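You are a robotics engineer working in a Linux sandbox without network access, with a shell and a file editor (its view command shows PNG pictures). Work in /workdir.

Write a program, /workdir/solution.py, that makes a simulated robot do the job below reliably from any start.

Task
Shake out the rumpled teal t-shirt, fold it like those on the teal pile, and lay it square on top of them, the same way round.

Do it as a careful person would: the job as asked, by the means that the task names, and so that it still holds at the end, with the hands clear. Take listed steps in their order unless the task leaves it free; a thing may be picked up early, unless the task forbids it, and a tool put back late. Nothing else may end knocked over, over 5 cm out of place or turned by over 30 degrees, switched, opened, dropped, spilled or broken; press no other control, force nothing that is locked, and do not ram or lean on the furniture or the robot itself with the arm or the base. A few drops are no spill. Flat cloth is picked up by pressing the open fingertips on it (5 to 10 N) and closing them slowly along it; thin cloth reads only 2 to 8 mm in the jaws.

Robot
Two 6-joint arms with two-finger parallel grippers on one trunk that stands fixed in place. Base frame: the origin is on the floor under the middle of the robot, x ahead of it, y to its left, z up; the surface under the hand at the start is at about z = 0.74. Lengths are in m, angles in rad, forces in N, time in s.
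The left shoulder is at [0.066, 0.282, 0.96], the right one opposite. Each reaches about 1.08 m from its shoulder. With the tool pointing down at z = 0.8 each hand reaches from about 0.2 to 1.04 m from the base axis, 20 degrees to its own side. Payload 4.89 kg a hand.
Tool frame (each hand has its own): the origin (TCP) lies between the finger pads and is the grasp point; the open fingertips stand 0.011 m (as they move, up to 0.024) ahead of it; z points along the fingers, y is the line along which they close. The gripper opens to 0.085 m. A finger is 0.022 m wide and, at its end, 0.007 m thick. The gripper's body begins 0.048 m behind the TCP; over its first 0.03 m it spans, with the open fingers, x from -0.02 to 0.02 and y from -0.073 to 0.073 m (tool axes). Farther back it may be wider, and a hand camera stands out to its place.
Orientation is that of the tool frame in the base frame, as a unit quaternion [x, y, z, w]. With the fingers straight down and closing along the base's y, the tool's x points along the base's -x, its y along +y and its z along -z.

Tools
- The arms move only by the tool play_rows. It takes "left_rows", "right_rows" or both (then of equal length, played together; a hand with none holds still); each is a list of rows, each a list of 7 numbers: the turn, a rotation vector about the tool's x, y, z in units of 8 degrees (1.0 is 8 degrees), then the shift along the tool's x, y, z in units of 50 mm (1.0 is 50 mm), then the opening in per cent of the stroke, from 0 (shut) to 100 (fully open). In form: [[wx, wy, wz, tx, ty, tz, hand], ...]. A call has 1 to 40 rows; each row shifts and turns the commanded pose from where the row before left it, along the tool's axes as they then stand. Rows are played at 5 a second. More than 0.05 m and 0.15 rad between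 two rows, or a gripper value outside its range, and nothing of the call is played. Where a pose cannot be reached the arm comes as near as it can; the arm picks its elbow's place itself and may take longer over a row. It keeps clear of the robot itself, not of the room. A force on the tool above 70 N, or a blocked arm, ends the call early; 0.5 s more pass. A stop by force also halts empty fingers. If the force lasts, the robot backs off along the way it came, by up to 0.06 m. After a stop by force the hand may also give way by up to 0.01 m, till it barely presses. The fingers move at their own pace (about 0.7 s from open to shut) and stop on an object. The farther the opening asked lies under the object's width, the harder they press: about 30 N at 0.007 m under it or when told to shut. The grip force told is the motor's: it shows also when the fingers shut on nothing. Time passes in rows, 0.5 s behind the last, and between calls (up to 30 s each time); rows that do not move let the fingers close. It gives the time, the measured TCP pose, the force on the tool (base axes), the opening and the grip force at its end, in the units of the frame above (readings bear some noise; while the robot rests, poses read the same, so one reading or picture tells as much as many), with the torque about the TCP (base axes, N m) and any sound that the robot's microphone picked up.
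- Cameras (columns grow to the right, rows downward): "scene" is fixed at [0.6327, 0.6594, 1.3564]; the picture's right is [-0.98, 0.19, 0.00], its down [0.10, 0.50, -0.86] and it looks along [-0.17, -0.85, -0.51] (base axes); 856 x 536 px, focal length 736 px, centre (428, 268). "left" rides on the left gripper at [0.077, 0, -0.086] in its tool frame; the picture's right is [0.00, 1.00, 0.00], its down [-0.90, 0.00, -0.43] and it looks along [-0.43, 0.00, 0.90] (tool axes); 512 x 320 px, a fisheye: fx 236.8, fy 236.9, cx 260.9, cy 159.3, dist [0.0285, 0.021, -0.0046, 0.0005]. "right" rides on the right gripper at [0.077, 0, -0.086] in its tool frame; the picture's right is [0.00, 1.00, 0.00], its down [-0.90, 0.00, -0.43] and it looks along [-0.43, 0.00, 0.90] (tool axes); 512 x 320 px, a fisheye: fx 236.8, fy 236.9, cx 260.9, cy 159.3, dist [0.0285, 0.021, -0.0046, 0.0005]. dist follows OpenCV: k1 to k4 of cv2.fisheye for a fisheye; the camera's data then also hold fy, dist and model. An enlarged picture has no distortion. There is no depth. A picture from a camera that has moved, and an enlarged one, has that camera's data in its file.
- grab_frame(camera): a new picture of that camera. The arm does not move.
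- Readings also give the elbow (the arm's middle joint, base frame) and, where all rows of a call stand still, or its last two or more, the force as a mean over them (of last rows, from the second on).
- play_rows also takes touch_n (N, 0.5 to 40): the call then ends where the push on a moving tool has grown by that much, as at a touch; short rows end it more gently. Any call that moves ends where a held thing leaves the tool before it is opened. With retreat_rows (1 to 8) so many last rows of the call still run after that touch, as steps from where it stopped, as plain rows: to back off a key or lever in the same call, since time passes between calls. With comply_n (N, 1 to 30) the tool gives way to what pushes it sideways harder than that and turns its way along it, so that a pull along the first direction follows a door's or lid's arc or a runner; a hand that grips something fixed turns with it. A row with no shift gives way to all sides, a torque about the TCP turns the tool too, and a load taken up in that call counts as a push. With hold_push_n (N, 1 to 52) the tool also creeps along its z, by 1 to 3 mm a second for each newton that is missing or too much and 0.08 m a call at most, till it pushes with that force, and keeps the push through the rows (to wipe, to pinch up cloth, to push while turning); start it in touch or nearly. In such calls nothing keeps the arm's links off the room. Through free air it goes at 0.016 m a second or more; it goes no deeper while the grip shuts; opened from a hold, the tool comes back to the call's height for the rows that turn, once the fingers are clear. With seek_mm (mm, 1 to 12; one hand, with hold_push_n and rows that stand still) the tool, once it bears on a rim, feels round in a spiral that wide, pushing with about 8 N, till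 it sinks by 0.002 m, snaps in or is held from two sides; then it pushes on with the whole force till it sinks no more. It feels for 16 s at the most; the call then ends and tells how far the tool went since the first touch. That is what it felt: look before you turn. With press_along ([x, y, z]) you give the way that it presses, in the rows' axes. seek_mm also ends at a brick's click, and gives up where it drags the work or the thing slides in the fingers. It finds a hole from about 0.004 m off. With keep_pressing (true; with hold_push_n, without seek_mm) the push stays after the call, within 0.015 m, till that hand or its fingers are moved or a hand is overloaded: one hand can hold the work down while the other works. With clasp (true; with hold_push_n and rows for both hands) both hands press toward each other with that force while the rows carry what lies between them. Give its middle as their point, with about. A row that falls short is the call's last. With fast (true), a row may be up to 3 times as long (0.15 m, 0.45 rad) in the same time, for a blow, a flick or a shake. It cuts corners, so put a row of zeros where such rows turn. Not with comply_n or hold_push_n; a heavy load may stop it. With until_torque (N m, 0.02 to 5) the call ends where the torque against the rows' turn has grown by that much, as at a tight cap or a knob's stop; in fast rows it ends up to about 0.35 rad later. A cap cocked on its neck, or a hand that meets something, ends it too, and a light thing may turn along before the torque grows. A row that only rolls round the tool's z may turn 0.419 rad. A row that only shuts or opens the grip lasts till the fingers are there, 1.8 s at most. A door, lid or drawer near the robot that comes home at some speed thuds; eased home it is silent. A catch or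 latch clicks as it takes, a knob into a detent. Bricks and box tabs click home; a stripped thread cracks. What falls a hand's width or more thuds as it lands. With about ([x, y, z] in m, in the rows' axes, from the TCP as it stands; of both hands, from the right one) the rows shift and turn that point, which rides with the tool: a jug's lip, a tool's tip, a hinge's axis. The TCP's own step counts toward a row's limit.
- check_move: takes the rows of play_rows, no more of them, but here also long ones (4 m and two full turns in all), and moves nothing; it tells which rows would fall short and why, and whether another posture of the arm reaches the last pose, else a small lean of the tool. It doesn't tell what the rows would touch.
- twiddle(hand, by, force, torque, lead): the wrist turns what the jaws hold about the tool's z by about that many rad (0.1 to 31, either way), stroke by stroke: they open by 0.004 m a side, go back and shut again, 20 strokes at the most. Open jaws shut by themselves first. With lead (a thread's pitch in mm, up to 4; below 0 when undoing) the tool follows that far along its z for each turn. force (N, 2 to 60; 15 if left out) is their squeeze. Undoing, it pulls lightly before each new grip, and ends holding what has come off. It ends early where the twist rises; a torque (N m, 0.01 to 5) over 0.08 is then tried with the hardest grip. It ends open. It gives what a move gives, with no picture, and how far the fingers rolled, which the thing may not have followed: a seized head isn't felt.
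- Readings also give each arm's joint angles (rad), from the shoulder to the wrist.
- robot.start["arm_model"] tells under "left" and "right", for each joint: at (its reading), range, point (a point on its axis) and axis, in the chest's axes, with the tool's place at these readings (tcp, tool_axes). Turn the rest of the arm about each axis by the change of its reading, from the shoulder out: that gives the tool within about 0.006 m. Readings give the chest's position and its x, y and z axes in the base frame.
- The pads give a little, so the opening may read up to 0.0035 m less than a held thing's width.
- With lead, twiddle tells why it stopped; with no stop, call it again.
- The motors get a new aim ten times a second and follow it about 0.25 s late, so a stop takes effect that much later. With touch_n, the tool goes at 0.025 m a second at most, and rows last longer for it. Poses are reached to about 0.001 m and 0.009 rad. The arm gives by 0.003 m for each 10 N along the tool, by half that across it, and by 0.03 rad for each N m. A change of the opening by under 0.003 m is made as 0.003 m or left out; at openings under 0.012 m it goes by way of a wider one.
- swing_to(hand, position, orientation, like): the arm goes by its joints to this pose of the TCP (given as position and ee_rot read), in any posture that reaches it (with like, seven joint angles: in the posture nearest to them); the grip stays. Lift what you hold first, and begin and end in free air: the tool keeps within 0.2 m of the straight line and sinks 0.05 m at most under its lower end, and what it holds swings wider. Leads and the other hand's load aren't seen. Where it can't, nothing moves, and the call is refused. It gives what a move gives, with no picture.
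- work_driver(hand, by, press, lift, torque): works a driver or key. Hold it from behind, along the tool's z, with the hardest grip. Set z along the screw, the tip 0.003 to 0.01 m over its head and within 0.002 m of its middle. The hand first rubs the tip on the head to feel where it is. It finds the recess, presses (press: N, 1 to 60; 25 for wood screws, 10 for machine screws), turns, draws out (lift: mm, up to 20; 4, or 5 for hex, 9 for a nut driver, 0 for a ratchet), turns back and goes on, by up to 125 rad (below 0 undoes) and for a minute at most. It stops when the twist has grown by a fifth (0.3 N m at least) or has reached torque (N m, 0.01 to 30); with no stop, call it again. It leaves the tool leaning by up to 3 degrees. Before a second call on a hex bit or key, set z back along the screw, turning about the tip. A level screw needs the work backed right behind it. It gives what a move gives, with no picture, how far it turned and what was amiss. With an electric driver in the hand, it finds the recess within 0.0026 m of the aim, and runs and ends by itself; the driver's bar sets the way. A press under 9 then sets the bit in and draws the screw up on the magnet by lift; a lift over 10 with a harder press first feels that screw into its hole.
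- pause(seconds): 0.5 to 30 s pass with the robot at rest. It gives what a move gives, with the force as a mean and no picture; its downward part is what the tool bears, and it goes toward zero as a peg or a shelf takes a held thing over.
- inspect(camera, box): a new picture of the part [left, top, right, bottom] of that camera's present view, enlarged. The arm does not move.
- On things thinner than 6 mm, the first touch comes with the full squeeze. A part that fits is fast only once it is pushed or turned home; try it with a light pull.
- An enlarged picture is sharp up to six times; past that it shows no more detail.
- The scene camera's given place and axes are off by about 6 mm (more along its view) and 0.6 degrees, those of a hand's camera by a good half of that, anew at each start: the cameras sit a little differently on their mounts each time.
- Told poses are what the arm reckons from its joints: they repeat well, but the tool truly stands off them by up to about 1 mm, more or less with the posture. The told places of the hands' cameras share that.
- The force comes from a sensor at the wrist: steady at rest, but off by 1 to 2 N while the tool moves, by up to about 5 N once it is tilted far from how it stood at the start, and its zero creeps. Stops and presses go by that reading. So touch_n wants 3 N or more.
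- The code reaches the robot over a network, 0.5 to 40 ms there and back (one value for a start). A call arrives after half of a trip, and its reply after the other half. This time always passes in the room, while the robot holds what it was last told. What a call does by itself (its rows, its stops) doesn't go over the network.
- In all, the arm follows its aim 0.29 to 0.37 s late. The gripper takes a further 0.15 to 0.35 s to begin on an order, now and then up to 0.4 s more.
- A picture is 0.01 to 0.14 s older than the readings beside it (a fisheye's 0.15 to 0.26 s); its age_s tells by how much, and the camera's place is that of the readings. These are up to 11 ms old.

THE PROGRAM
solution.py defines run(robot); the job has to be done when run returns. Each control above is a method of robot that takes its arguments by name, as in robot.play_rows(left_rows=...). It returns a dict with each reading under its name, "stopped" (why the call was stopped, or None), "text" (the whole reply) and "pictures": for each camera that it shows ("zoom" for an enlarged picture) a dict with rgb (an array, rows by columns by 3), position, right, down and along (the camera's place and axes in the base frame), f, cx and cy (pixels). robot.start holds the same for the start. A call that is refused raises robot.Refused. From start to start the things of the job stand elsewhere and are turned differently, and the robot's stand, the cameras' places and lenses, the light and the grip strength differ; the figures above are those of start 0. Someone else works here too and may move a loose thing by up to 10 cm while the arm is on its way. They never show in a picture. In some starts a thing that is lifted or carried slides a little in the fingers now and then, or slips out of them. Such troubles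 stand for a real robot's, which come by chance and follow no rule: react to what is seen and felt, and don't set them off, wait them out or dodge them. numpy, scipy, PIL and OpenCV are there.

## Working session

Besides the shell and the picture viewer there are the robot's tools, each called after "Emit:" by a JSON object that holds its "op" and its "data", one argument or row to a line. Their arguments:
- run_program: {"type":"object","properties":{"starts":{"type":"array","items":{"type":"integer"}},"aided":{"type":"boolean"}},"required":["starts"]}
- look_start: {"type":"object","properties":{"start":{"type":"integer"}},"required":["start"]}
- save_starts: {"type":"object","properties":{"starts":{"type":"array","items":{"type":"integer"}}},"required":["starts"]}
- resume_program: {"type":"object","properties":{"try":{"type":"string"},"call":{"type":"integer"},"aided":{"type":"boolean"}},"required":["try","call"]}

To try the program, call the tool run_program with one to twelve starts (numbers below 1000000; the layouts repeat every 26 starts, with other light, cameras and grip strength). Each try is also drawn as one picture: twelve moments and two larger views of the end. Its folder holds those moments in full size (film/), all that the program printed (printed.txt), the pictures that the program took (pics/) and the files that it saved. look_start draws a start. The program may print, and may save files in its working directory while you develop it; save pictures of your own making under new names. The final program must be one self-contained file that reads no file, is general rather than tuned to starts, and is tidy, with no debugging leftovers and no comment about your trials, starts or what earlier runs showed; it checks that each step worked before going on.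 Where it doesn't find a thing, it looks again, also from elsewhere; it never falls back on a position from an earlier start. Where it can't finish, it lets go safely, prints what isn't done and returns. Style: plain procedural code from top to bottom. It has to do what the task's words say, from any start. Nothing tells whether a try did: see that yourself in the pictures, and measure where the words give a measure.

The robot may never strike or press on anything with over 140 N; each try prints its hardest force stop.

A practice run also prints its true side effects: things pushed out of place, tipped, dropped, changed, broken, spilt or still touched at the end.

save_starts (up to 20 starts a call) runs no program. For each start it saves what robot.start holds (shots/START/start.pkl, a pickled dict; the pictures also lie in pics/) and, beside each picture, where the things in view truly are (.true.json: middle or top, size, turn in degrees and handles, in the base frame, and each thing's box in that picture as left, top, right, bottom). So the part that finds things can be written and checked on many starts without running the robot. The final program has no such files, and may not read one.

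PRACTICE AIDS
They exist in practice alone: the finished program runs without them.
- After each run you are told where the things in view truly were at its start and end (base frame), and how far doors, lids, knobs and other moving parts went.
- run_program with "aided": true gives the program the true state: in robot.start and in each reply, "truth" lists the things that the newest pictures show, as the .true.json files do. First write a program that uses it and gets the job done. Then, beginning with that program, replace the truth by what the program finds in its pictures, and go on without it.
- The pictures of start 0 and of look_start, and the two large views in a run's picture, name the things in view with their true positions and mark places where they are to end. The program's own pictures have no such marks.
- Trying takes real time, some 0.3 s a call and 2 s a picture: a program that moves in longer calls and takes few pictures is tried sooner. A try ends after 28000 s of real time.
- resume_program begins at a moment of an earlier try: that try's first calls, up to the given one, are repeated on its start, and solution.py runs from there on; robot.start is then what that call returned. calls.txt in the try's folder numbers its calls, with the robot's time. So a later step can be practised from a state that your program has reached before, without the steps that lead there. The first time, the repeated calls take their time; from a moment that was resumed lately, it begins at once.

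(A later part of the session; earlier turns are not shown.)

```bash
cd /workdir; cat new/c_cloth.py
```

```text
# ---------------------------------------------------------------- handling cloth

def tips_at(xy, z, rotation, width):
    """The TCP's position that puts the fingertips, this far apart, about this point at this height."""
    along = rotation.apply([0, 0, 1])
    return at(xy, z + 0.007 * np.hypot(along[0], along[1])) - along * finger_lead(width)


def pinch_options(hand, point, inward, yaw):
    """Poses that have both fingertips on the table and close about along this way."""
    def pose_for(rotation):
        low, high = at(point + 0.015 * inward, TOP + 0.02), at(point + 0.015 * inward, TOP + 0.08)
        return low if fits(hand, low, rotation) and fits(hand, high, rotation, 0.812) else None

    wish = bearing(hand, point) if yaw is None else yaw
    square = (angle_of(inward) - wish) % 180 - 90 + wish
    tries = [(1.5 * abs(skew) + 0.8 * abs(tilt) + 0.1 * abs(turned - wish), (turned, tilt, turned))
             for skew in range(-50, 51, 10) for tilt in range(-40, 36, 5)
             for turned in square + skew + np.array([-180, 0, 180]) if abs(turned - wish) < 115]
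    return cheapest(tries, pose_for)


def pinch_poses(spots, yaws=None):
    options = {hand: [(0, *pose(hand))] for hand in HANDS}
    for hand, (point, inward) in spots.items():
        options[hand] = pinch_options(hand, point, inward, yaws and yaws[hand])
    poses = choose(options)
    return {hand: poses[hand][1] for hand in spots}


def pinch(spots, bite=0.035, margin=0.015, yaws=None, floor=TOP, dip=0.0):
    """Pinch cloth off the table and give the grips' places. A spot is a point and the way into the
    cloth from it. One finger comes down `bite` past the point and nearly stays there; the other
    comes down `margin` before it, lower by `dip`, and sweeps the cloth up."""
    rotations = pinch_poses(spots, yaws)
    width = bite + margin
    floor -= 0.0005 * min(now["misses"], 3)
    dip += 0.0005 * min(now["misses"], 3)
    starts, slides = {}, {}
    for hand, (point, inward) in spots.items():
        closing = rotations[hand].apply([0, 1, 0])
        closing *= np.sign(closing[:2] @ inward)
        rotations[hand] = Rotation.from_rotvec(np.cross(closing, [0, 0, dip / width])) * rotations[hand]
        starts[hand] = point + inward * (bite - margin) / 2
        slides[hand] = closing[:2] * 0.4 * width

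    def leg(height, ordered, still_open, rows=1):
        return dict({hand: (tips_at(starts[hand] + slides[hand] * (1 - still_open), floor + height, rotation, width * still_open),
                            rotation, 100 * ordered * width / STROKE) for hand, rotation in rotations.items()}, rows=rows)

    move(leg(0.07, 1, 1), fast=True)
    move(leg(0.012, 1, 1, 2), leg(0.0005, 1, 1, 2), leg(0.0002, 0.75, 1), leg(0.0005, 0.5, 0.9),
         leg(0.0005, 0.25, 0.7), leg(0.0005, 0, 0.45), leg(0.001, 0, 0.15), leg(0.001, 0, 0))
    if not all(holds(hand, 0.0018) for hand in spots):
        now["misses"] += 1
        release({hand: -inward for hand, (_, inward) in spots.items()}, 0.02)
        raise RuntimeError("a pinch caught no cloth")
    now["misses"] = 0
    return {hand: starts[hand] + slides[hand] for hand in spots}


def release(ways, run=0.03):
    """Open the hands and draw them off low along these ways, which smooths the pinched cloth."""
    def leg(out, up, opening, rows=1):
        return shifted({hand: at(way * out, up) for hand, way in ways.items()}, opening, rows=rows)

    move(leg(0, 0, 15), leg(0, 0.002, 30), leg(0.3 * run, 0.004, 30), leg(run, 0.01, 30, 2), leg(run + 0.01, 0.08, 30, 2))


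def abreast(span, x, y, height):
    return {hand: np.array([x, y + SIDE[hand] * span / 2, TOP + height]) for hand in HANDS}


def swing_of(left, right):
    """The turn that brings these two points abreast."""
    return wrapped(90 - angle_of(left - right))


def hang(span, x, y, height, yaws):
    """Lift the cloth by both grips and bring the hands abreast."""
    left, right = fingertips("left"), fingertips("right")
    half = np.radians(swing_of(left, right) / 2)
    middle = ((left + right) / 2 + [x, y, TOP + height]) / 2 + [0, 0, 0.08]
    out = (np.linalg.norm(left - right) + span) / 4 * np.array([np.sin(half), np.cos(half), 0])
    move(shifted({hand: [0, 0, 0.06] for hand in HANDS}),
         carry({hand: middle + SIDE[hand] * out for hand in HANDS},
               {hand: (yaw_of(hand) + yaws[hand]) / 2 for hand in HANDS}, 0, 10, step=0.08),
         carry(abreast(span, x, y, height), yaws, 0, 15, step=0.08), fast=True)


def shake(span, x, y, height, yaws):
    ahead, back = (carry(abreast(span, x + out, y, height), yaws, 0, 15, rows=2) for out in (0.13, 0))
    move(ahead, back, ahead, back, dict(back, rows=3), fast=True)


def tighten(most):
    """Draw the hands apart until the held edge is taut, and give its length when hardly stretched."""
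    move(shifted({hand: [0, SIDE[hand] * most / 2, 0] for hand in HANDS}, step=0.005), touch_n=4)
    check_grips()
    return fingertips("left")[1] - fingertips("right")[1] - 0.022 * bool(now["reading"]["stopped"])


def touch_down_x(end, drop):
    """Where cloth that hangs this far must meet the table, to lie straight when the hands end at `end`."""
    return max(end - drop - 0.12, 0.25)


def lay_away(span, y, drop, end, yaws):
    """Lay the hanging cloth on the table, moving away from the robot, and let go."""
    check_grips()
    start = fingertips("left")[0]
    lead = np.clip(end - start - drop, 0, 0.08)
    last = choose({hand: carry_options(hand, tip, yaws[hand], 0, 0) for hand, tip in abreast(span, end + 0.025, y, 0.013).items()})
    tilt = max(np.degrees(np.arccos(-rotation.apply([0, 0, 1])[2])) for _, rotation in last.values())
    move(carry(abreast(span, start + 0.08 + lead, y, drop - 0.04), yaws, 0, 15, step=0.07),
         carry(abreast(span, end - 0.04, y, 0.06), yaws, 0, tilt, step=0.07),
         carry(abreast(span, end, y, 0.013), yaws, 0, tilt, rows=2), fast=True)
    release({hand: np.array([1.0, 0]) if yaws[hand] else np.array([0.0, SIDE[hand]]) for hand in HANDS}, 0.025)


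# ---------------------------------------------------------------- shaking the shirt out

def sleeve_top(match, side):
    return share(match, (0.21 * side, 0.36 * side), (-1, 0.16))


def loose_corner(mask, views, match):
    """A point to begin with: a heap's tip that sticks out toward the left arm, the top edge of a free
    sleeve, or else a corner toward the robot."""
    plain = blobs(mask & ~np.any([view["pale"] for view in views], 0), 0.003)
    rim = outline(plain[0] if plain else mask)
    reach = np.min([np.linalg.norm(rim - shoulder_of(hand)[:2], axis=1) for hand in HANDS], 0)
    rim = rim[(rim[:, 0] > table["near"] + 0.02) & (rim[:, 0] < table["far"] - 0.16) & (reach < 0.95)]
    if not len(rim):
        raise RuntimeError("the shirt is out of reach")
    out = rim - spot(np.argwhere(mask).mean(0))
    now["corners"] += 1
    if area(mask) < 0.09:
        return rim[np.argmax(np.linalg.norm(out, axis=1) + out @ [-0.2, 0.3])]
    side = max((1, -1), key=lambda s: sleeve_top(match, s))
    if sleeve_top(match, side) > 0.7 and now["corners"] % 4:
        return rim[np.argmin(np.linalg.norm(rim - place(match[0], (0.3 * side, 0.12)), axis=1))]
    return rim[np.argmax(out @ [-1, (0.6, -0.1, -0.7)[now["corners"] % 3]])]


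def trail(hand):
    """Shake the shirt by one hand and trail it along the table. Gives what was its lowest point, the
    way into the cloth there, and that point's distance from the grip."""
    other, s = OTHER[hand], SIDE[hand]
    x = max(table["near"] + 0.17, 0.5)
    y = s * max(s * table["mid"] - 0.2, 0.42 - np.sqrt(0.8 ** 2 - (x - 0.06) ** 2))
    aside = (np.array([0.45, table["mid"] - 0.55 * s, 1.15]), aim(), 100)

    def to(tip, swerve, tilt, **pace):
        return carry({hand: tip}, {hand: bearing(hand, tip)}, bearing(hand, tip) + swerve, tilt, **pace)

    grip = fingertips(hand)
    lift = carry({hand: at(grip, max(grip[2], TOP + 0.3))}, {hand: yaw_of(hand)}, bearing(hand, grip), 20)
    move(lift, {other: (None, None, 100), "rows": 1 + 2 * holds(other)}, fast=True)
    size = 0.75
    for _ in range(2):
        high, low = (to(np.array([x, y, TOP + size + rise]), 0, 60, rows=2) for rise in (0.08, -0.05))
        move(dict(high, **{other: aside}), low, high, high, fast=True)
        move(to(np.array([x, y + 0.77 * size * s, TOP + 0.36 * size]), -20 * s, 40, step=0.085),
             {other: look_pose(other, y - 0.1 * s)}, fast=True)
        mask = glance([other])
        rim, grip = outline(mask), fingertips(hand)
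        tip = rim[np.argmin(rim[:, 1] * s)]
        size = np.linalg.norm(tip - grip[:2]) + 0.65 * (grip[2] - TOP) + 0.02
        if size > 0.95:
            move({hand: (None, None, 100), "rows": 3})
            raise RuntimeError("the cloth slipped")
        if size > 0.53:
            break
        size = max(size, 0.36) + 0.04
    return tip, way_in(mask, tip), size


def spread_by_corners(hand):
    """Pass the held shirt from lowest point to lowest point, and lay it out by two far corners."""
    yaws = {"left": 0, "right": 0}
    now.update(turns=0, far_fold=HALF_FOLDED + 0.004)
    for _ in range(3):
        tip, inward, size = trail(hand)
        hand = OTHER[hand]
        pinch({hand: (tip, inward)}, yaws=yaws)
        if size > 0.65:
            break
    end = min(table["far"] - 0.14, 0.98)
    x = touch_down_x(end, 0.44)
    hang(min(size - 0.06, 0.64), x, table["mid"], 0.51, yaws)
    span = tighten(0.17)
    shake(span, x, table["mid"], 0.51, yaws)
    lay_away(span, table["mid"], 0.47, end, yaws)


def on_shoulder(frame, u, down=0.0):
    return place(frame, (u, 0.45 * (abs(u) - 0.075) + down))


def shoulder_spot(mask, frame, u):
    """The spot on the shirt's top edge this far from its middle."""
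    down = axes(frame)[1]
    return edge(mask, on_shoulder(frame, u), down, 0.04), down


def free_shoulder(mask, frame, side):
    """How far out the shoulder on this side lies on the outline."""
    for u in np.arange(0.08, 0.225, 0.01):
        if mask[cell(on_shoulder(frame, side * u, -0.03))] or not mask[cell(on_shoulder(frame, side * u, 0.03))]:
            break
    return u


def collar_y():
    """Where the collar is to lie when the shirt lies across in front of the robot."""
    return max(place(table["pile"], folded_pattern())[:, 1].max() + 0.06, -0.43)


def spread_by_shoulders(mask, frame):
    """Shake the shirt by its shoulders, change the left hand to the hem's right corner, and lay the
    shirt out by that side, which puts its collar to the right."""
    spots = [shoulder_spot(mask, frame, s * min(free_shoulder(mask, frame, s) - 0.045, 0.175)) for s in (1, -1)]
    spots = dict(zip(HANDS, sorted(spots, key=lambda one: one[0] @ [-0.5, -1])))
    swing = swing_of(spots["left"][0], spots["right"][0])
    grips = pinch(spots, bite=0.03, yaws={"left": 0, "right": 90 - swing})
    span = np.linalg.norm(grips["left"] - grips["right"])
    yaws = {"left": np.copysign(90, yaw_of("left") + swing), "right": 90}
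    y, hem_x, end = min(table["mid"] + 0.15, 0.2), max(table["near"] + 0.07, 0.36), min(table["far"] - 0.17, 0.97)
    hang(span, hem_x - 0.07, y, 0.67, yaws)
    shake(span, hem_x - 0.07, y, 0.67, yaws)
    move(carry(abreast(span, hem_x + 0.07, y, 0.6), yaws, 0, 20, step=0.07),
         carry(abreast(span, end, y, 0.72 - (end - hem_x)), yaws, 0, 30, step=0.07), fast=True)
    aside = carry({"right": fingertips("right") + [-0.03, -0.2, 0]}, yaws, 0, 30, step=0.08)
    move({"left": (None, None, 100), "rows": 3}, dict(aside, left=look_pose("left", y - 0.05)), fast=True)

    rim = outline(glance(["left"]))
    rim = rim[(rim[:, 0] > table["near"] + 0.015) & (rim[:, 0] < max(rim[:, 0].min(), table["near"]) + 0.14)]
    hem = along_rim(rim, rim[np.argmin(rim @ [0.7, 0.7])], 0.04, [0, 1])
    pinch({"left": (hem, unit(fingertips("right")[:2] - hem))}, yaws={"left": 70})

    end, yaws = min(table["far"] - 0.14, 1.01), {"left": 0, "right": 0}
    x, y = touch_down_x(end, 0.55), collar_y() + 0.355
    hang(0.53, x, y, 0.6, yaws)
    span = tighten(0.13)
    shake(span, x, y, 0.6, yaws)
    lay_away(span, y, 0.55, end, yaws)


def hem_corner(mask, frame):
    """The hem's corner on the near side of a shirt that lies across, or None if it is not free."""
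    rim = outline(mask)
    corner = rim[np.argmax(local(frame, rim) @ [-1, 1])]
    u, v = local(frame, corner)
    hem, seam = (unit(along_rim(rim, corner, 0.08, way) - corner) for way in axes(frame) * [[1], [-1]])
    return corner if abs(u + HALF_BODY) < 0.14 and abs(v - LENGTH) < 0.14 and abs(hem @ seam) < 0.5 else None


def turn_over(mask, frame, offset):
    """Lift the shirt along a line this far from its middle, on its near side, and lay it down the other
    way up. What lay beyond that line ends folded on top, along the far edge."""
    across, down = axes(frame)
    corner, rim = hem_corner(mask, frame), outline(mask)
    along_hem = unit(along_rim(rim, corner, 0.14, across) - along_rim(rim, corner, 0.02, across))
    hem = along_rim(rim, corner, HALF_BODY - offset + 0.008, across) + 0.016 * along_hem[::-1] * [1, -1]
    shoulder = shoulder_spot(mask, frame, -offset)[0] + 0.018 * down
    yaws = {"left": -90, "right": 90}
    pinch({"left": (hem, along_hem), "right": (shoulder, across)}, 0.02, 0.02, yaws)
    span = LENGTH - 0.011 - local(frame, shoulder)[1]
    drop, end = offset + 0.365, min(table["far"] - 0.14, 0.83 + offset)
    y = collar_y() + 0.055 + span / 2
    hang(span, touch_down_x(end, drop), y, drop + 0.04, yaws)
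    move({hand: (None, None, 0) for hand in HANDS}, {"rows": 4})
    lay_away(span + 0.004, y, drop, end, yaws)


# ---------------------------------------------------------------- folding

def fold_near_side(mask, frame):
    """Draw the shirt toward the robot by its near cuff and hem corner, and fold that side in."""
    across, down = axes(frame)
    rim = outline(mask)
    rim = rim[rim[:, 0] > table["near"] + 0.025]
    cuff = rim[np.argmin(local(frame, rim) @ [1, 0.25])] + 0.006 * down
    seam = along_rim(rim, hem_corner(mask, frame), 0.016, -down)
    far = {hand: edge(mask, place(frame, (HALF_FOLDED, v)), -across) for hand, v in (("right", 0.18), ("left", 0.65))}
    grips = pinch({"right": (cuff, across), "left": (seam, across)}, bite=0.028, yaws={"right": 90, "left": 90}, dip=0.0007)
    yaws = {hand: yaw_of(hand) for hand in HANDS}
    crease_x = np.clip(0.48, table["near"] + 0.03, table["near"] + 0.22)
    far_x = min(crease_x + 2 * HALF_FOLDED, far["right"][0] - 0.04, far["left"][0] - 0.04)
    stretch, width = {"right": 0.02, "left": 0.009}, {"right": 0.273, "left": 0.276}

    def over(part, **pace):
        tips = {}
        for hand, grip in grips.items():
            flap = (far[hand] - grip) @ across - width[hand]
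            x = far_x - width[hand] + flap * (2 * part - 1) - stretch[hand] * (1 - part)
            tips[hand] = np.array([x, grip[1], TOP + 0.012 + 0.006 * part + 0.85 * flap * (1 - abs(2 * part - 1))])
        return carry(tips, yaws, 180, 35 * part, np.array([0.04, 0, 0.07]) * part, **pace)

    move(shifted({hand: [0, 0, 0.008] for hand in HANDS}), over(0, step=0.03),
         *[over(part, rows=3) for part in (0.25, 0.5, 0.75, 1)])
    release({hand: across for hand in HANDS})


def sides_at(mask, frame, levels):
    """The least and the greatest u of the cloth at these values of v."""
    u, v = local(frame, outline(mask)).T
    level = np.abs(v - np.array(levels)[:, None]) < CELL
    return np.where(level, u, 0).min(1) - CELL / 2, np.where(level, u, 0).max(1) + CELL / 2


def centred(mask, frame, levels):
    """The frame set midway between the cloth's sides at these values of v, and the widths there."""
    low, high = sides_at(mask, frame, levels)
    slope, offset = np.polyfit(levels, (low + high) / 2, 1)
    return np.r_[place(frame, (offset, 0)), frame[2] - slope], high - low


def end_of(mask, frame, v, way):
    """The v at which the cloth ends this way (1 or -1), sought near this v."""
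    inward = -way * axes(frame)[1]
    return np.mean([local(frame, edge(mask, place(frame, (u, v)), inward, 0.2))[1] for u in (-0.075, 0.075)])


def neck_u(mask, frame, v):
    """The u midway between the collar's two tips, which lie near this v."""
    rim = local(frame, gaussian_filter1d(outline(mask), 1.5, axis=0, mode="wrap"))
    return np.mean([rim[np.argmin(np.abs(rim[:, 1] - v + 0.04) + 3 * (rim[:, 0] - u) ** 2), 0] for u in (-0.075, 0.075)])


def overhang(mask, frame, half_width, first_v, last_v):
    """How far the mask sticks out of this rectangle."""
    u, v = local(frame, outline(mask)).T
    return max(np.abs(u).max() - half_width, first_v - v.min(), v.max() - last_v)


def strip_frame(mask):
    """The frame of the shirt with both sides folded in, or None if it is not even and of the pile's width."""
    match = fit(mask, pattern(FOLDED_SIDE, FOLDED_SIDE))
    if abs(match[0][2]) > 0.3 or share(match) < 0.4:
        return None
    frame, widths = centred(mask, match[0], np.linspace(0.06, 0.63, 7))
    even = (np.abs(widths - 2 * HALF_FOLDED).max() < LEEWAY + 0.004 and abs(neck_u(mask, frame, 0)) < LEEWAY + 0.004
            and overhang(mask, frame, HALF_FOLDED, -0.01, LENGTH + 0.01) < LEEWAY)
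    return frame if even else None


def fold_collar_over(mask, frame):
    """Roll the collar end over by its corners and lay it past the hem. The hands begin low so that the
    sleeves stay in, and rise so that the upper half does not drag the lower one along."""
    across, down = axes(frame)
    spots = {}
    for hand, s in (("left", -1), ("right", 1)):
        side = edge(mask, place(frame, (s * HALF_FOLDED, 0.08)), -s * across)
        spots[hand] = edge(mask, side - s * 0.022 * across - 0.055 * down, down), down
    grips = pinch(spots, bite=0.034, yaws={"left": 0, "right": 0}, dip=0.002)
    yaws = {hand: yaw_of(hand) for hand in HANDS}
    middle = local(frame, (grips["left"] + grips["right"]) / 2)
    held = {hand: (local(frame, grip) - middle) * [1.015, 1] for hand, grip in grips.items()}

    far_x = place(frame, (HALF_FOLDED, LENGTH))[0]
    hem_y = np.sqrt(1.06 ** 2 - (far_x - 0.02 - shoulder_of("right")[0]) ** 2) + shoulder_of("right")[1] - 0.1
    back = max(0, place(frame, (0, LENGTH))[1] - hem_y)
    path = [(middle[1] + 0.03, 0.1 if back else 0.06), (0.2, 0.08), (0.36, 0.09), (LENGTH - 0.15, 0.15)]
    move(*[carry({hand: at(place(frame, held[hand] + [middle[0], v - back]), TOP + height) for hand in HANDS}, yaws, 0, 0, step=0.04)
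           for v, height in path])

    check_grips()
    mask = glance(HANDS)
    hem_v = end_of(mask, frame, LENGTH - back, 1)
    hem = np.r_[place(frame, (np.mean(sides_at(mask, frame, [hem_v - 0.04])), hem_v)), frame[2]]
    path = [(-0.04, 0.16, 10), (0.0, 0.09, 25), (0.038, 0.025, 35)]
    move(*[carry({hand: at(place(hem, held[hand] * [1, -1] + [0, past]), TOP + height) for hand in HANDS},
                 yaws, angle_of(-down), tilt, at(0.03 * down, 0), step=0.03) for past, height, tilt in path])
    release({hand: down for hand in HANDS})


def folded_frame(mask):
    """The frame about the middle of the folded shirt, whose collar lies to the left, and its size."""
    frame = centred(mask, np.r_[spot(np.argwhere(mask).mean(0)), np.pi], np.linspace(-0.11, 0.13, 5))[0]
    frame, widths = centred(mask, frame, np.linspace(-0.11, 0.15, 6))
    first, last = (end_of(mask, frame, way * FOLDED_LENGTH / 2, way) for way in (-1, 1))
    return np.r_[place(frame, (0, (first + last) / 2)), frame[2]], widths.mean(), last - first


def is_neat(mask):
    frame, width, length = folded_frame(mask)
    return (abs(width - 2 * HALF_FOLDED - 0.004) < LEEWAY and abs(length - FOLDED_LENGTH - 0.008) < LEEWAY
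            and overhang(mask, frame, width / 2, -length / 2, length / 2) < LEEWAY - 0.004)


def neck_free(mask, match):
    """Whether the neck, both shoulders and a sleeve lie on the outline."""
    return (area(mask) > 0.13 and share(match) > 0.2
            and share(match, (-0.11, 0.11), (-1, 0.05)) + max(sleeve_top(match, s) for s in (1, -1)) > 1.25
            and min(free_shoulder(mask, match[0], s) for s in (1, -1)) > 0.145)


def lies_across(mask, match):
    """Whether the collar lies to the right, with the near shoulder and the near hem corner free."""
    return (area(mask) > 0.18 and abs(match[0][2]) < 0.35 and share(match, (-0.11, 0.05), (-1, 0.05)) > 0.5
            and free_shoulder(mask, match[0], -1) > 0.175 and hem_corner(mask, match[0]) is not None)


def far_side_even(mask, frame):
    """Whether the far edge is straight and half a pile's width from the neck, with the near sleeve out.
    Part of what it misses that place by is made up for in the next fold."""
    levels = np.linspace(0.06, 0.63, 7)
    far = sides_at(mask, frame, levels)[1]
    line = np.polyval(np.polyfit(levels, far, 1), levels)
    miss = line[0] - HALF_FOLDED
    now["far_fold"] = np.clip(now["far_fold"] - 0.6 * miss, HALF_FOLDED - 0.01, HALF_FOLDED + 0.03)
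    return (abs(miss) < LEEWAY and np.abs(far - line).max() < LEEWAY and abs(line[-1] - HALF_FOLDED) < 0.045
            and mask[cell(place(frame, (-0.28, 0.135)))] > 0)


def next_step(stage):
    """Look at the shirt, check that the last step worked, take the step that is due and name its result."""
    for hand in HANDS:
        if holds(hand):
            spread_by_corners(hand)
            return "spread"
    mask, views = look()
    face_up = print_area(mask, views) > 0.0004

    if stage == "folded" and face_up and is_neat(mask):
        return "checked"
    frame = strip_frame(mask) if stage == "both sides in" else None
    if frame is not None:
        fold_collar_over(mask, frame)
        return "folded"

    match = fit(mask, pattern(OPEN_SIDE, OPEN_SIDE))
    if stage != "stuck" and lies_across(mask, match):
        frame = np.r_[place(match[0], (neck_u(mask, match[0], 0), 0)), match[0][2]]
        if stage == "far side in" and not face_up and far_side_even(mask, frame):
            fold_near_side(mask, frame)
            return "both sides in"
        if now["turns"] < 6:
            now["turns"] += 1
            turn_over(mask, frame, now["far_fold"] if face_up else min(0.175, free_shoulder(mask, frame, -1) - 0.03))
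            return "far side in" if face_up else "spread"
    if stage != "stuck" and now["turns"] == 0 and neck_free(mask, match):
        spread_by_shoulders(mask, match[0])
        return "spread"
    corner = loose_corner(mask, views, match)
    hand = "left" if corner[1] > table["mid"] - 0.05 else "right"
    pinch({hand: (corner, way_in(mask, corner))}, bite=0.042, margin=0.012)
    spread_by_corners(hand)
    return "spread"
```

```bash
cd /workdir; cat new/dev.py; cat runs/022_start35/log.txt | cut -c1-260 | head -150; ls runs/022_start35/pics runs/022_start35/film
```

```text
# ======== dev only
import time as _time, pickle as _pickle, sys as _sys, traceback as _tb
_D={'n':0,'t0':_time.time(),'T':None,'limit':2500,'real':3500}
def say(*a):
    with open('log.txt','a') as f: print(*a,file=f)
def _who():
    f=_sys._getframe(2); names=[]
    while f and len(names)<3:
        if f.f_code.co_name not in ('move','wrapper','<listcomp>','call'): names.append(f.f_code.co_name)
        f=f.f_back
    return '<'.join(names[:2])
class _Stop(BaseException): pass
class _Spy:
    def __init__(s,robot): s.robot=robot; s.start=robot.start; s.Refused=robot.Refused
    def __getattr__(s,name):
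        def call(**kw):
            r=getattr(s.robot,name)(**kw); _D['n']+=1
            for t in (r.get('truth') or []):
                if 'neck' in t: _D['T']=t
            if 'left_position' in r:
                n=max(len(kw.get(h+'_rows',[])) for h in HANDS)
                o=f"{_D['n']:3d} {_who()}[{n}] t={r['clock']} R{_time.time()-_D['t0']:.0f}"
                for h in HANDS: o+=f" | {h[0]} {np.round(r[h+'_position'],3).tolist()} F{r[h+'_wrist_force']} w{r[h+'_width']}"
                say(o)
                if r['stopped']: say('      STOP',r['stopped'][:110])
                for l in r['text'].split('\n'):
                    if not l.startswith(('clock','left_','right_','chest','left joints','right joints','stopped in','stops so far')): say('      >',l[:200])
                if r['clock']>_D['limit'] or _time.time()-_D['t0']>_D['real']: now['reading']=r; raise _Stop()
            return r
        return call
def _snap():
    if not _D.get('mock'): now['robot'].grab_frame(camera='scene')
def _wrap(name,before=None,after=None,show=False):
    inner=globals()[name]
    def wrapper(*a,**k):
        if before: before(*a,**k)
        try: out=inner(*a,**k)
        except RuntimeError as e:
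            if show: say('!!',name,e,[(f.name,f.lineno) for f in _tb.extract_tb(e.__traceback__) if f.name not in ('wrapper','next_step','choose')])
            raise
        if after: after(out,*a,**k)
        return out
    globals()[name]=wrapper
def _dump(views,*a,**k):
    if _D.get('mock'): return
    _pickle.dump(dict(pics={v['hand']:v['picture'] for v in views},reading={k:v for k,v in now['reading'].items() if k not in('pictures','arm_model')},T=_D['T'],table=dict(table)),open(f"{_D['n']:03d}_look.pkl",'wb'))
    if _D['T']: say('      T',_D['n'],_D['T']['own_corners'],_D['T']['neck'],_D['T']['lies_open'])
def _fit(out,mask,shape):
    if shape[:,1].min()<-0.1: say('   fit folded',np.round(out[0],3),round(share(out),2)); return
    say('   fit',len(shape),np.round(out[0],3),'all %.2f neck %.2f'%(share(out),share(out,(-.11,.11),(-1,.05))),*['| sh %.2f sl %.2f seam %.2f hem %.2f'%(share(out,(s*.08,s*.2),(-1,.08)),share(out,(s*.24,s)),share(out,(s*.14,s*.25),(.4,.66)),share(out,(s*.05,s*.22),(.65,1))) for s in (-1,1)])
_wrap('take_views',after=_dump); _wrap('fit',after=_fit)
for _n in ('survey',): _wrap(_n,after=lambda *a:say(table),show=True)
for _n in ('print_area','folded_frame','overhang','tighten','trail','centred','end_of','neck_u','sides_at','clamp_pile'): _wrap(_n,after=lambda out,*a,_n=_n,**k:say('  ',_n,out))
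_wrap('pinch',before=lambda spots,*a,**k:say('   pinch',{h:(np.round(p,3).tolist(),round(angle_of(d))) for h,(p,d) in spots.items()}),after=lambda *a,**k:say('   yaws',[round(yaw_of(h)) for h in HANDS]))
_wrap('release',before=lambda *a,**k:_snap())
_wrap('look',after=lambda *a:_snap()); _wrap('look_at_pile',after=lambda *a:(_snap(),say('   pile',table['pile'])))
_wrap('lay_away',before=lambda *a,**k:_snap())
for _n in ('spread_by_corners','spread_by_shoulders','turn_over','fold_near_side','fold_collar_over','push_pile','turn_pile','draw_onto_pile'): _wrap(_n,before=lambda *a,_n=_n,**k:say('==',_n,_D['n'],[x for x in a if isinstance(x,(float,str))]))
_wrap('next_step',after=lambda out,*a:say('->',out),show=True); [_wrap(_n,show=True) for _n in ('stack_shirt','move_pile','draw_onto_pile')]
_run=run
def run(robot):
    _D['t0']=_time.time(); _D['n']=0
    try: _main(_Spy(robot))
    except _Stop: say('time is up')
    except Exception: say(_tb.format_exc()); raise
_main=_run

def _lenient(name,loose):
    inner=globals()[name]
    def wrapper(*a):
        global LEEWAY
        out=inner(*a); ok=out is not None and out is not False and out is not np.False_
        say('   verdict',name,ok)
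        if not ok and loose:
            keep=LEEWAY; LEEWAY=loose
            try: out=inner(*a)
            finally: LEEWAY=keep
        return out
    globals()[name]=wrapper
_lenient('strip_frame',0.04); _lenient('is_neat',0.045)
  1 look<next_step[4] t=139.3 R2 | l [0.396, 0.4, 1.32] F[1.1, 0.2, -0.4] w0.0853 | r [0.397, -0.04, 1.32] F[-0.2, 0.9, 0.3] w0.0853
      T 3 [[0.517, 0.491, 0.75], [0.617, 0.501, 0.746], [0.492, -0.045, 0.747], [0.62, -0.03, 0.766]] [0.565, -0.162, 0.742] 0.52
   fit folded [ 0.44  -0.383  1.578] 0.9
   print_area 0.0
   fit 10 [ 0.57  -0.174  0.021] all 0.80 neck 0.91 | sh 0.82 sl 0.50 seam 0.50 hem 0.88 | sh 0.90 sl 0.50 seam 0.50 hem 0.96
   sides_at (array([-0.13511151, -0.13566557, -0.1336676 , -0.13416908, -0.13467057,
       -0.13511947, -0.13067464]), array([0.13743393, 0.12693466, 0.12643318, 0.1209328 , 0.12293077,
       0.12492873, 0.13692449]))
   centred (array([ 0.56680718, -0.17391607,  0.02021373]), array([0.27254544, 0.26260023, 0.26010078, 0.25510189, 0.25760133,
       0.2600482 , 0.26759912]))
   neck_u 0.0020245874861188826
   overhang 0.002456482991152059
   verdict strip_frame True
== fold_collar_over 4 []
   pinch {'left': ([0.458, -0.154], 91), 'right': ([0.68, -0.148], 91)}
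  5 pinch<fold_collar_over[6] t=141.5 R11 | l [0.458, -0.147, 0.834] F[0.3, 0.6, 0.7] w0.0493 | r [0.681, -0.138, 0.832] F[-0.4, 1.1, 1.0] w0.0493
  6 pinch<fold_collar_over[10] t=145.5 R60 | l [0.459, -0.127, 0.768] F[0.1, -2.0, 11.4] w0.004 | r [0.685, -0.12, 0.768] F[0.1, -0.1, 8.6] w0.004
   yaws [1, 1]
  7 fold_collar_over<next_step[17] t=149.7 R119 | l [0.447, 0.195, 0.911] F[1.3, -0.3, -0.5] w0.0036 | r [0.676, 0.196, 0.909] F[-0.2, 0.6, 0.4] w0.0036
      T 9 [[0.519, 0.348, 0.75], [0.622, 0.361, 0.746], [0.489, 0.172, 0.813], [0.578, 0.165, 0.748]] [0.556, 0.182, 0.895] 0.28
   end_of 0.5383493568961184
   sides_at (array([-0.13054551]), array([0.14205092]))
 10 fold_collar_over<next_step[11] t=152.8 R165 | l [0.448, 0.414, 0.785] F[0.1, -0.7, 2.0] w0.0036 | r [0.67, 0.39, 0.784] F[1.1, 0.3, 2.4] w0.0036
 12 release<fold_collar_over[7] t=156.1 R212 | l [0.447, 0.454, 0.864] F[0.0, -0.3, 0.5] w0.0256 | r [0.671, 0.43, 0.864] F[1.9, 0.7, 1.6] w0.0256
-> folded
 13 look<next_step[5] t=158.1 R218 | l [0.398, 0.402, 1.32] F[0.8, 0.1, -0.9] w0.0853 | r [0.396, -0.038, 1.319] F[0.0, 1.5, -0.6] w0.0853
      T 15 [[0.52, 0.355, 0.749], [0.619, 0.368, 0.745], [0.497, 0.336, 0.758], [0.563, 0.289, 0.747]] [0.552, 0.45, 0.742] 0.29
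   fit folded [ 0.434 -0.398  1.587] 0.87
   print_area 0.010700000000000001
   sides_at (array([-0.13027498, -0.13777498, -0.14027498, -0.14277498, -0.14527498]), array([0.14722502, 0.14722502, 0.14222502, 0.13472502, 0.13222502]))
   centred (array([0.55460417, 0.25793113, 3.20617599]), array([0.2775, 0.285 , 0.2825, 0.2775, 0.2775]))
   sides_at (array([-0.13659599, -0.14318687, -0.14245474, -0.13906647, -0.13817299,
       -0.13727951]), array([0.13912668, 0.14251495, 0.14091364, 0.13915099, 0.13754968,
       0.13594837]))
   centred (array([0.55463709, 0.25793326, 3.21099403]), array([0.27572267, 0.28570182, 0.28336838, 0.27821745, 0.27572267,
       0.27322788]))
   end_of -0.1768749999999998
   end_of 0.17499999999999982
   folded_frame (array([0.55457208, 0.2588685 , 3.21099403]), np.float64(0.2786601438185114), np.float64(0.3518749999999996))
   overhang 0.011063564284961497
   verdict is_neat True
-> checked
      T 18 [[0.52, 0.355, 0.749], [0.619, 0.368, 0.745], [0.497, 0.336, 0.758], [0.563, 0.289, 0.747]] [0.552, 0.45, 0.742] 0.29
   sides_at (array([-0.13279389, -0.14029389, -0.14279389, -0.14279389, -0.14779389]), array([0.14970611, 0.14720611, 0.14470611, 0.13720611, 0.13220611]))
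   centred (array([0.56235417, 0.26483736, 3.20617599]), array([0.2825, 0.2875, 0.2875, 0.28  , 0.28  ]))
   sides_at (array([-0.13887962, -0.14297571, -0.14208223, -0.1413501 , -0.14045662,
       -0.13956314]), array([0.14183262, 0.14272611, 0.14361959, 0.13936214, 0.14025562,
       0.13849297]))
   centred (array([0.56214371, 0.26482375, 3.21263075]), array([0.28071224, 0.28570182, 0.28570182, 0.28071224, 0.28071224,
       0.27805611]))
   end_of -0.17874999999999985
   end_of 0.17687499999999984
   folded_frame (array([0.56207717, 0.26575889, 3.21263075]), np.float64(0.28193274585085937), np.float64(0.3556249999999997))
 19 view_pile<look_at_pile[3] t=160.6 R228 | l [0.398, 0.103, 1.323] F[0.4, 0.3, -0.2] w0.0853 | r [0.464, -0.398, 1.327] F[-0.2, 0.4, 0.0] w0.0853
      T 20 [[0.52, 0.355, 0.749], [0.619, 0.368, 0.745], [0.497, 0.336, 0.758], [0.563, 0.289, 0.747]] [0.552, 0.45, 0.742] 0.29
   fit folded [ 0.44  -0.383  1.585] 0.92
   pile [ 0.4395283  -0.38284149  1.58529992]
== push_pile 21 [np.float64(-0.19603766294418856)]
 22 come_down_beside<push_pile[4] t=162.3 R233 | l [0.398, 0.103, 1.322] F[1.1, -0.5, -0.5] w0.0853 | r [0.443, -0.568, 0.84] F[0.4, 0.5, 0.3] w0.0853
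 23 come_down_beside<push_pile[1] t=163.1 R234 | l [0.397, 0.104, 1.323] F[0.0, 0.4, 0.2] w0.0853 | r [0.442, -0.568, 0.806] F[0.6, 1.1, 0.9] w0.0853
 24 come_down_beside<push_pile[11] t=165.9 R238 | l [0.397, 0.104, 1.323] F[0.2, 0.6, -0.1] w0.0853 | r [0.442, -0.568, 0.755] F[0.5, 0.6, 0.9] w0.0853
 25 push_pile<move_pile[13] t=169.2 R244 | l [0.398, 0.104, 1.323] F[0.3, 0.6, 0.5] w0.0853 | r [0.442, -0.351, 0.754] F[1.2, -0.4, -0.3] w0.0853
 26 push_pile<move_pile[4] t=170.6 R246 | l [0.398, 0.104, 1.323] F[1.1, 0.0, 0.2] w0.0853 | r [0.442, -0.381, 0.84] F[0.2, 0.8, -0.2] w0.0853
 27 view_pile<look_at_pile[4] t=173.3 R249 | l [0.398, 0.303, 1.32] F[0.3, 0.4, 0.3] w0.0853 | r [0.468, -0.198, 1.32] F[-0.2, 0.5, 0.0] w0.0853
      T 28 [[0.52, 0.355, 0.749], [0.619, 0.368, 0.745], [0.497, 0.336, 0.758], [0.563, 0.289, 0.747]] [0.552, 0.45, 0.742] 0.29
   fit folded [ 0.436 -0.197  1.623] 0.91
   pile [ 0.43641696 -0.19736143  1.62291089]
== turn_pile 29 []
 30 come_down_beside<turn_pile[4] t=175.7 R255 | l [0.472, -0.01, 0.84] F[-0.1, 0.2, -0.1] w0.0853 | r [0.4, -0.386, 0.841] F[0.6, 0.9, 0.3] w0.0853
 31 come_down_beside<turn_pile[2] t=177.8 R257 | l [0.47, -0.009, 0.803] F[0.2, -0.1, -0.2] w0.0853 | r [0.402, -0.386, 0.806] F[0.4, 1.3, 1.2] w0.0853
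 32 come_down_beside<turn_pile[10] t=180.6 R260 | l [0.472, -0.011, 0.754] F[0.4, 0.6, 0.2] w0.0853 | r [0.402, -0.389, 0.758] F[0.8, 0.8, 1.2] w0.0853
 33 turn_pile<move_pile[4] t=182.8 R263 | l [0.474, -0.037, 0.756] F[-0.1, 0.2, 0.0] w0.0853 | r [0.4, -0.359, 0.755] F[0.6, 0.6, 0.7] w0.0853
 34 clamp_pile<turn_pile[1] t=183.6 R265 | l [0.473, -0.039, 0.754] F[0.1, 0.2, -0.6] w0.0853 | r [0.399, -0.355, 0.754] F[0.1, 0.4, 0.4] w0.0853
 35 clamp_pile<turn_pile[1] t=184.4 R266 | l [0.473, -0.04, 0.755] F[0.2, 0.6, 0.0] w0.0853 | r [0.4, -0.354, 0.755] F[0.5, 0.9, 0.4] w0.0853
 36 clamp_pile<turn_pile[1] t=185.4 R268 | l [0.474, -0.042, 0.755] F[0.2, 1.3, 0.7] w0.0853 | r [0.4, -0.353, 0.755] F[0.2, 0.1, 1.1] w0.0853
 37 clamp_pile<turn_pile[1] t=186.3 R270 | l [0.474, -0.043, 0.755] F[0.1, 4.3, 1.2] w0.0853 | r [0.4, -0.353, 0.755] F[0.2, -3.9, 2.4] w0.0853
 38 clamp_pile<turn_pile[1] t=187.1 R272 | l [0.473, -0.043, 0.755] F[0.1, 11.9, 1.3] w0.0857 | r [0.4, -0.352, 0.756] F[0.9, -12.5, 2.0] w0.0853
   clamp_pile -0.005
 39 turn_pile<move_pile[6] t=189.1 R278 | l [0.439, -0.026, 0.753] F[-10.7, 17.9, -0.7] w0.086 | r [0.536, -0.326, 0.754] F[11.3, -16.8, -0.8] w0.086
 40 clamp_pile<turn_pile[1] t=189.9 R280 | l [0.442, -0.027, 0.754] F[-12.9, 19.4, 2.6] w0.086 | r [0.532, -0.328, 0.755] F[12.3, -16.7, -1.5] w0.086
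   clamp_pile -0.005
 41 turn_pile<move_pile[6] t=192.0 R285 | l [0.427, -0.055, 0.756] F[-7.5, 3.6, 0.8] w0.0853 | r [0.65, -0.254, 0.754] F[6.3, -2.6, 2.6] w0.0857
 42 clamp_pile<turn_pile[1] t=192.8 R287 | l [0.427, -0.049, 0.755] F[-2.1, 1.1, -1.2] w0.0853 | r [0.652, -0.263, 0.754] F[1.3, 0.6, 0.3] w0.0853
 43 clamp_pile<turn_pile[1] t=193.6 R292 | l [0.426, -0.05, 0.755] F[-1.9, 1.4, -0.7] w0.0853 | r [0.652, -0.263, 0.755] F[1.9, -0.1, -0.7] w0.0853
 44 clamp_pile<turn_pile[1] t=194.4 R294 | l [0.426, -0.051, 0.754] F[-5.3, 2.0, -0.1] w0.0853 | r [0.652, -0.262, 0.755] F[4.2, -1.4, -0.5] w0.0853
 45 clamp_pile<turn_pile[1] t=195.3 R296 | l [0.428, -0.051, 0.755] F[-7.7, 4.1, 0.8] w0.0853 | r [0.651, -0.261, 0.756] F[6.2, -2.6, -0.6] w0.0853
   clamp_pile -0.009500000000000001
 46 turn_pile<move_pile[6] t=197.2 R302 | l [0.444, -0.102, 0.754] F[-2.1, -1.0, -1.5] w0.0853 | r [0.736, -0.168, 0.754] F[1.5, 0.1, -0.4] w0.0853
 47 turn_pile<move_pile[4] t=198.6 R307 | l [0.409, -0.104, 0.84] F[-0.4, 0.1, -0.5] w0.0853 | r [0.773, -0.169, 0.84] F[0.0, 0.4, -0.4] w0.0853
 48 view_pile<look_at_pile[5] t=200.2 R310 | l [0.394, 0.364, 1.32] F[0.1, 0.3, 0.0] w0.0853 | r [0.6, -0.135, 1.32] F[-0.8, 0.1, 0.2] w0.0853
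      T 49 [[0.52, 0.355, 0.749], [0.619, 0.368, 0.745], [0.497, 0.336, 0.758], [0.563, 0.289, 0.747]] [0.552, 0.45, 0.742] 0.29
   fit folded [ 0.577 -0.142 -3.09 ] 0.87
   pile [ 0.57665403 -0.14172563  3.19342358]
== draw_onto_pile 50 [np.float64(0.3556249999999997)]
 51 view_pile<draw_onto_pile[4] t=202.1 R318 | l [0.602, -0.021, 1.314] F[-0.2, -0.2, -0.6] w0.0853 | r [0.398, -0.521, 1.323] F[-0.1, 0.7, 0.3] w0.0853
      T 52 [[0.52, 0.355, 0.749], [0.619, 0.368, 0.745], [0.497, 0.336, 0.758], [0.563, 0.289, 0.747]] [0.552, 0.45, 0.742] 0.29
   sides_at (array([-0.11248242, -0.11248242, -0.11498242, -0.11748242, -0.12248242]), array([0.10501758, 0.10501758, 0.11001758, 0.11751758, 0.12501758]))
   centred (array([ 0.60572917, -0.14575076,  3.11867599]), array([0.2175, 0.2175, 0.225 , 0.235 , 0.2475]))
   sides_at (array([-0.1080689 , -0.10927192, -0.11041765, -0.11412001, -0.12032172,
       -0.11147008]), array([0.10954651, 0.10834349, 0.1096971 , 0.11593482, 0.11978778,
       0.12852484]))
   centred (array([ 0.60466414, -0.14572635,  3.09625714]), array([0.21761541, 0.21761541, 0.22011475, 0.23005484, 0.2401095 ,
       0.23999493]))
   end_of -0.16937499999999978
   end_of 0.16374999999999978
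   folded_frame (array([ 0.6047916 , -0.14291674,  3.09625714]), np.float64(0.2275841371846978), np.float64(0.33312499999999956))
   sides_at (array([-0.11094111, -0.11594111, -0.11844111, -0.12094111, -0.12344111]), array([0.13655889, 0.12405889, 0.11405889, 0.10655889, 0.09905889]))
   centred (array([0.58272917, 0.27318306, 3.24367599]), array([0.2475, 0.24  , 0.2325, 0.2275, 0.2225]))
   sides_at (array([-0.12037628, -0.12274192, -0.11739185, -0.11452877, -0.11166568,
       -0.10880259]), array([0.12342194, 0.11882407, 0.11397144, 0.11186056, 0.11223666,
       0.11235799]))
   centred (array([0.58305579, 0.27321652, 3.23906957]), array([0.24379822, 0.241566  , 0.23136329, 0.22638932, 0.22390234,
       0.22116059]))
   end_of -0.17187499999999983
   end_of 0.17999999999999983
   folded_frame (array([0.58345116, 0.2691733 , 3.23906957]), np.float64(0.23136329261125466), np.float64(0.35187499999999966))
   pinch {'left': ([0.52, 0.086], 96), 'right': ([0.681, 0.102], 96)}
 53 pinch<draw_onto_pile[6] t=205.1 R324 | l [0.509, 0.09, 0.833] F[-0.4, -0.9, -0.4] w0.0504 | r [0.682, 0.111, 0.832] F[-0.6, 0.6, -0.2] w0.0504
 54 pinch<draw_onto_pile[10] t=209.3 R396 | l [0.507, 0.112, 0.773] F[-1.4, -3.5, 12.8] w0.0072 | r [0.686, 0.13, 0.771] F[-0.5, -1.1, 7.0] w0.0072
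   yaws [5, 5]
 55 draw_onto_pile<repeat[27] t=215.5 R515 | l [0.508, -0.284, 0.814] F[-0.1, 0.4, 2.0] w0.0061 | r [0.684, -0.292, 0.818] F[0.1, 2.6, 1.1] w0.0068
 57 release<draw_onto_pile[7] t=218.8 R548 | l [0.507, -0.318, 0.892] F[-0.6, -0.7, -0.8] w0.0252 | r [0.683, -0.327, 0.898] F[-0.4, 1.6, 0.1] w0.0259
== draw_onto_pile 57 [np.float64(0.3556249999999997)]
 58 view_pile<draw_onto_pile[4] t=220.8 R551 | l [0.603, -0.014, 1.32] F[0.1, -0.3, 0.0] w0.0853 | r [0.396, -0.516, 1.319] F[-0.4, 0.6, 0.2] w0.0853
      T 59 [[0.544, -0.018, 0.788], [0.644, -0.015, 0.785], [0.52, -0.044, 0.795], [0.583, -0.086, 0.784]] [0.587, 0.057, 0.763] 0.3
   sides_at (array([-0.11678885, -0.11428885, -0.10928885, -0.10928885, -0.11428885]), array([0.10321115, 0.10571115, 0.10821115, 0.11571115, 0.12321115]))
   centred (array([ 0.61075   , -0.13082941,  3.09159265]), array([0.22  , 0.22  , 0.2175, 0.225 , 0.2375]))
   sides_at (array([-0.1101929 , -0.11031993, -0.10795008, -0.11044904, -0.11556983,
       -0.12069061]), array([0.11016002, 0.10753612, 0.10990596, 0.10990388, 0.1147706 ,
       0.11976227]))
   centred (array([ 0.61100518, -0.13084218,  3.09187414]), array([0.22035292, 0.21785605, 0.21785605, 0.22035292, 0.23034042,
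       0.24045287]))
   end_of -0.17749999999999982
   end_of 0.18124999999999986
   folded_frame (array([ 0.610912  , -0.13271486,  3.09187414]), np.float64(0.22453520532396376), np.float64(0.3587499999999997))
 60 view_pile<look_at_pile[3] t=222.4 R555 | l [0.397, 0.364, 1.32] F[0.8, 0.9, -0.1] w0.0853 | r [0.6, -0.135, 1.319] F[0.0, 0.7, 0.5] w0.0853
      T 61 [[0.544, -0.018, 0.788], [0.644, -0.015, 0.785], [0.52, -0.044, 0.795], [0.583, -0.086, 0.784]] [0.587, 0.057, 0.763] 0.3
   fit folded [ 0.584 -0.101  3.14 ] 0.51
 62 view_pile<look_at_pile[1] t=224.3 R559 | l [0.397, 0.479, 1.323] F[0.8, 0.6, -0.3] w0.0853 | r [0.6, -0.022, 1.323] F[0.6, 0.8, 0.5] w0.0853
      T 63 [[0.544, -0.018, 0.788], [0.644, -0.015, 0.785], [0.52, -0.044, 0.795], [0.583, -0.086, 0.784]] [0.587, 0.057, 0.763] 0.3
   fit folded [ 0.596 -0.106  3.116] 0.66
   pile [ 0.59604032 -0.1063976   3.11574394]
== turn_pile 64 []
 65 come_down_beside<turn_pile[5] t=226.9 R565 | l [0.414, -0.055, 0.841] F[0.0, -0.1, -0.4] w0.0853 | r [0.778, -0.156, 0.839] F[0.1, 1.1, 0.1] w0.0853
 66 come_down_beside<turn_pile[1] t=228.7 R568 | l [0.412, -0.056, 0.804] F[0.1, -0.3, 0.0] w0.0853 | r [0.781, -0.154, 0.804] F[-0.5, 0.7, 0.2] w0.0853
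 67 come_down_beside<turn_pile[10] t=231.5 R572 | l [0.412, -0.057, 0.755] F[-0.5, -0.2, -0.2] w0.0853 | r [0.779, -0.156, 0.755] F[-0.3, 1.1, 0.6] w0.0853
 68 turn_pile<move_pile[4] t=232.9 R590 | l [0.438, -0.058, 0.755] F[-1.2, 1.2, 0.0] w0.0853 | r [0.754, -0.156, 0.755] F[0.1, 0.8, 0.0] w0.0853
 69 clamp_pile<turn_pile[1] t=233.7 R602 | l [0.441, -0.057, 0.755] F[-1.4, 0.2, 0.4] w0.0853 | r [0.751, -0.155, 0.755] F[0.9, 0.3, 0.0] w0.0853
 70 clamp_pile<turn_pile[1] t=234.5 R614 | l [0.442, -0.057, 0.755] F[-2.1, 1.0, -0.8] w0.0853 | r [0.75, -0.156, 0.755] F[3.0, 0.2, -0.2] w0.0853
 71 clamp_pile<turn_pile[1] t=235.4 R627 | l [0.444, -0.057, 0.755] F[-5.6, 2.0, 1.2] w0.0853 | r [0.749, -0.156, 0.755] F[7.5, -1.2, -0.6] w0.0853
runs/022_start35/film:
00_0s.png
01_25s.png
02_43s.png
03_69s.png
04_96s.png
05_114s.png
06_140s.png
07_158s.png
08_183s.png
09_216s.png
10_251s.png
11_309s.png

runs/022_start35/pics:
101_left.json
101_left.png
102_right.json
102_right.png
103_scene.json
103_scene.png
108_left.json
108_left.png
109_right.json
109_right.png
111_scene.json
111_scene.png
114_left.json
114_left.png
115_right.json
115_right.png
116_scene.json
116_scene.png
117_left.json
117_left.png
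118_right.json
118_right.png
120_right.json
120_right.png
121_scene.json
121_scene.png
129_right.json
129_right.png
130_scene.json
130_scene.png
152_right.json
152_right.png
153_scene.json
153_scene.png
155_left.json
155_left.png
160_scene.json
160_scene.png
163_left.json
163_left.png
165_right.json
165_right.png
167_right.json
167_right.png
168_scene.json
168_scene.png
184_right.json
184_right.png
186_right.json
186_right.png
189_right.json
189_right.png
194_right.json
194_right.png
196_right.json
196_right.png
198_right.json
198_right.png
204_right.json
204_right.png
206_right.json
206_right.png
208_right.json
208_right.png
213_right.json
213_right.png
215_right.json
215_right.png
218_right.json
218_right.png
223_right.json
223_right.png
225_right.json
225_right.png
227_right.json
227_right.png
233_right.json
233_right.png
235_right.json
235_right.png
237_right.json
237_right.png
```

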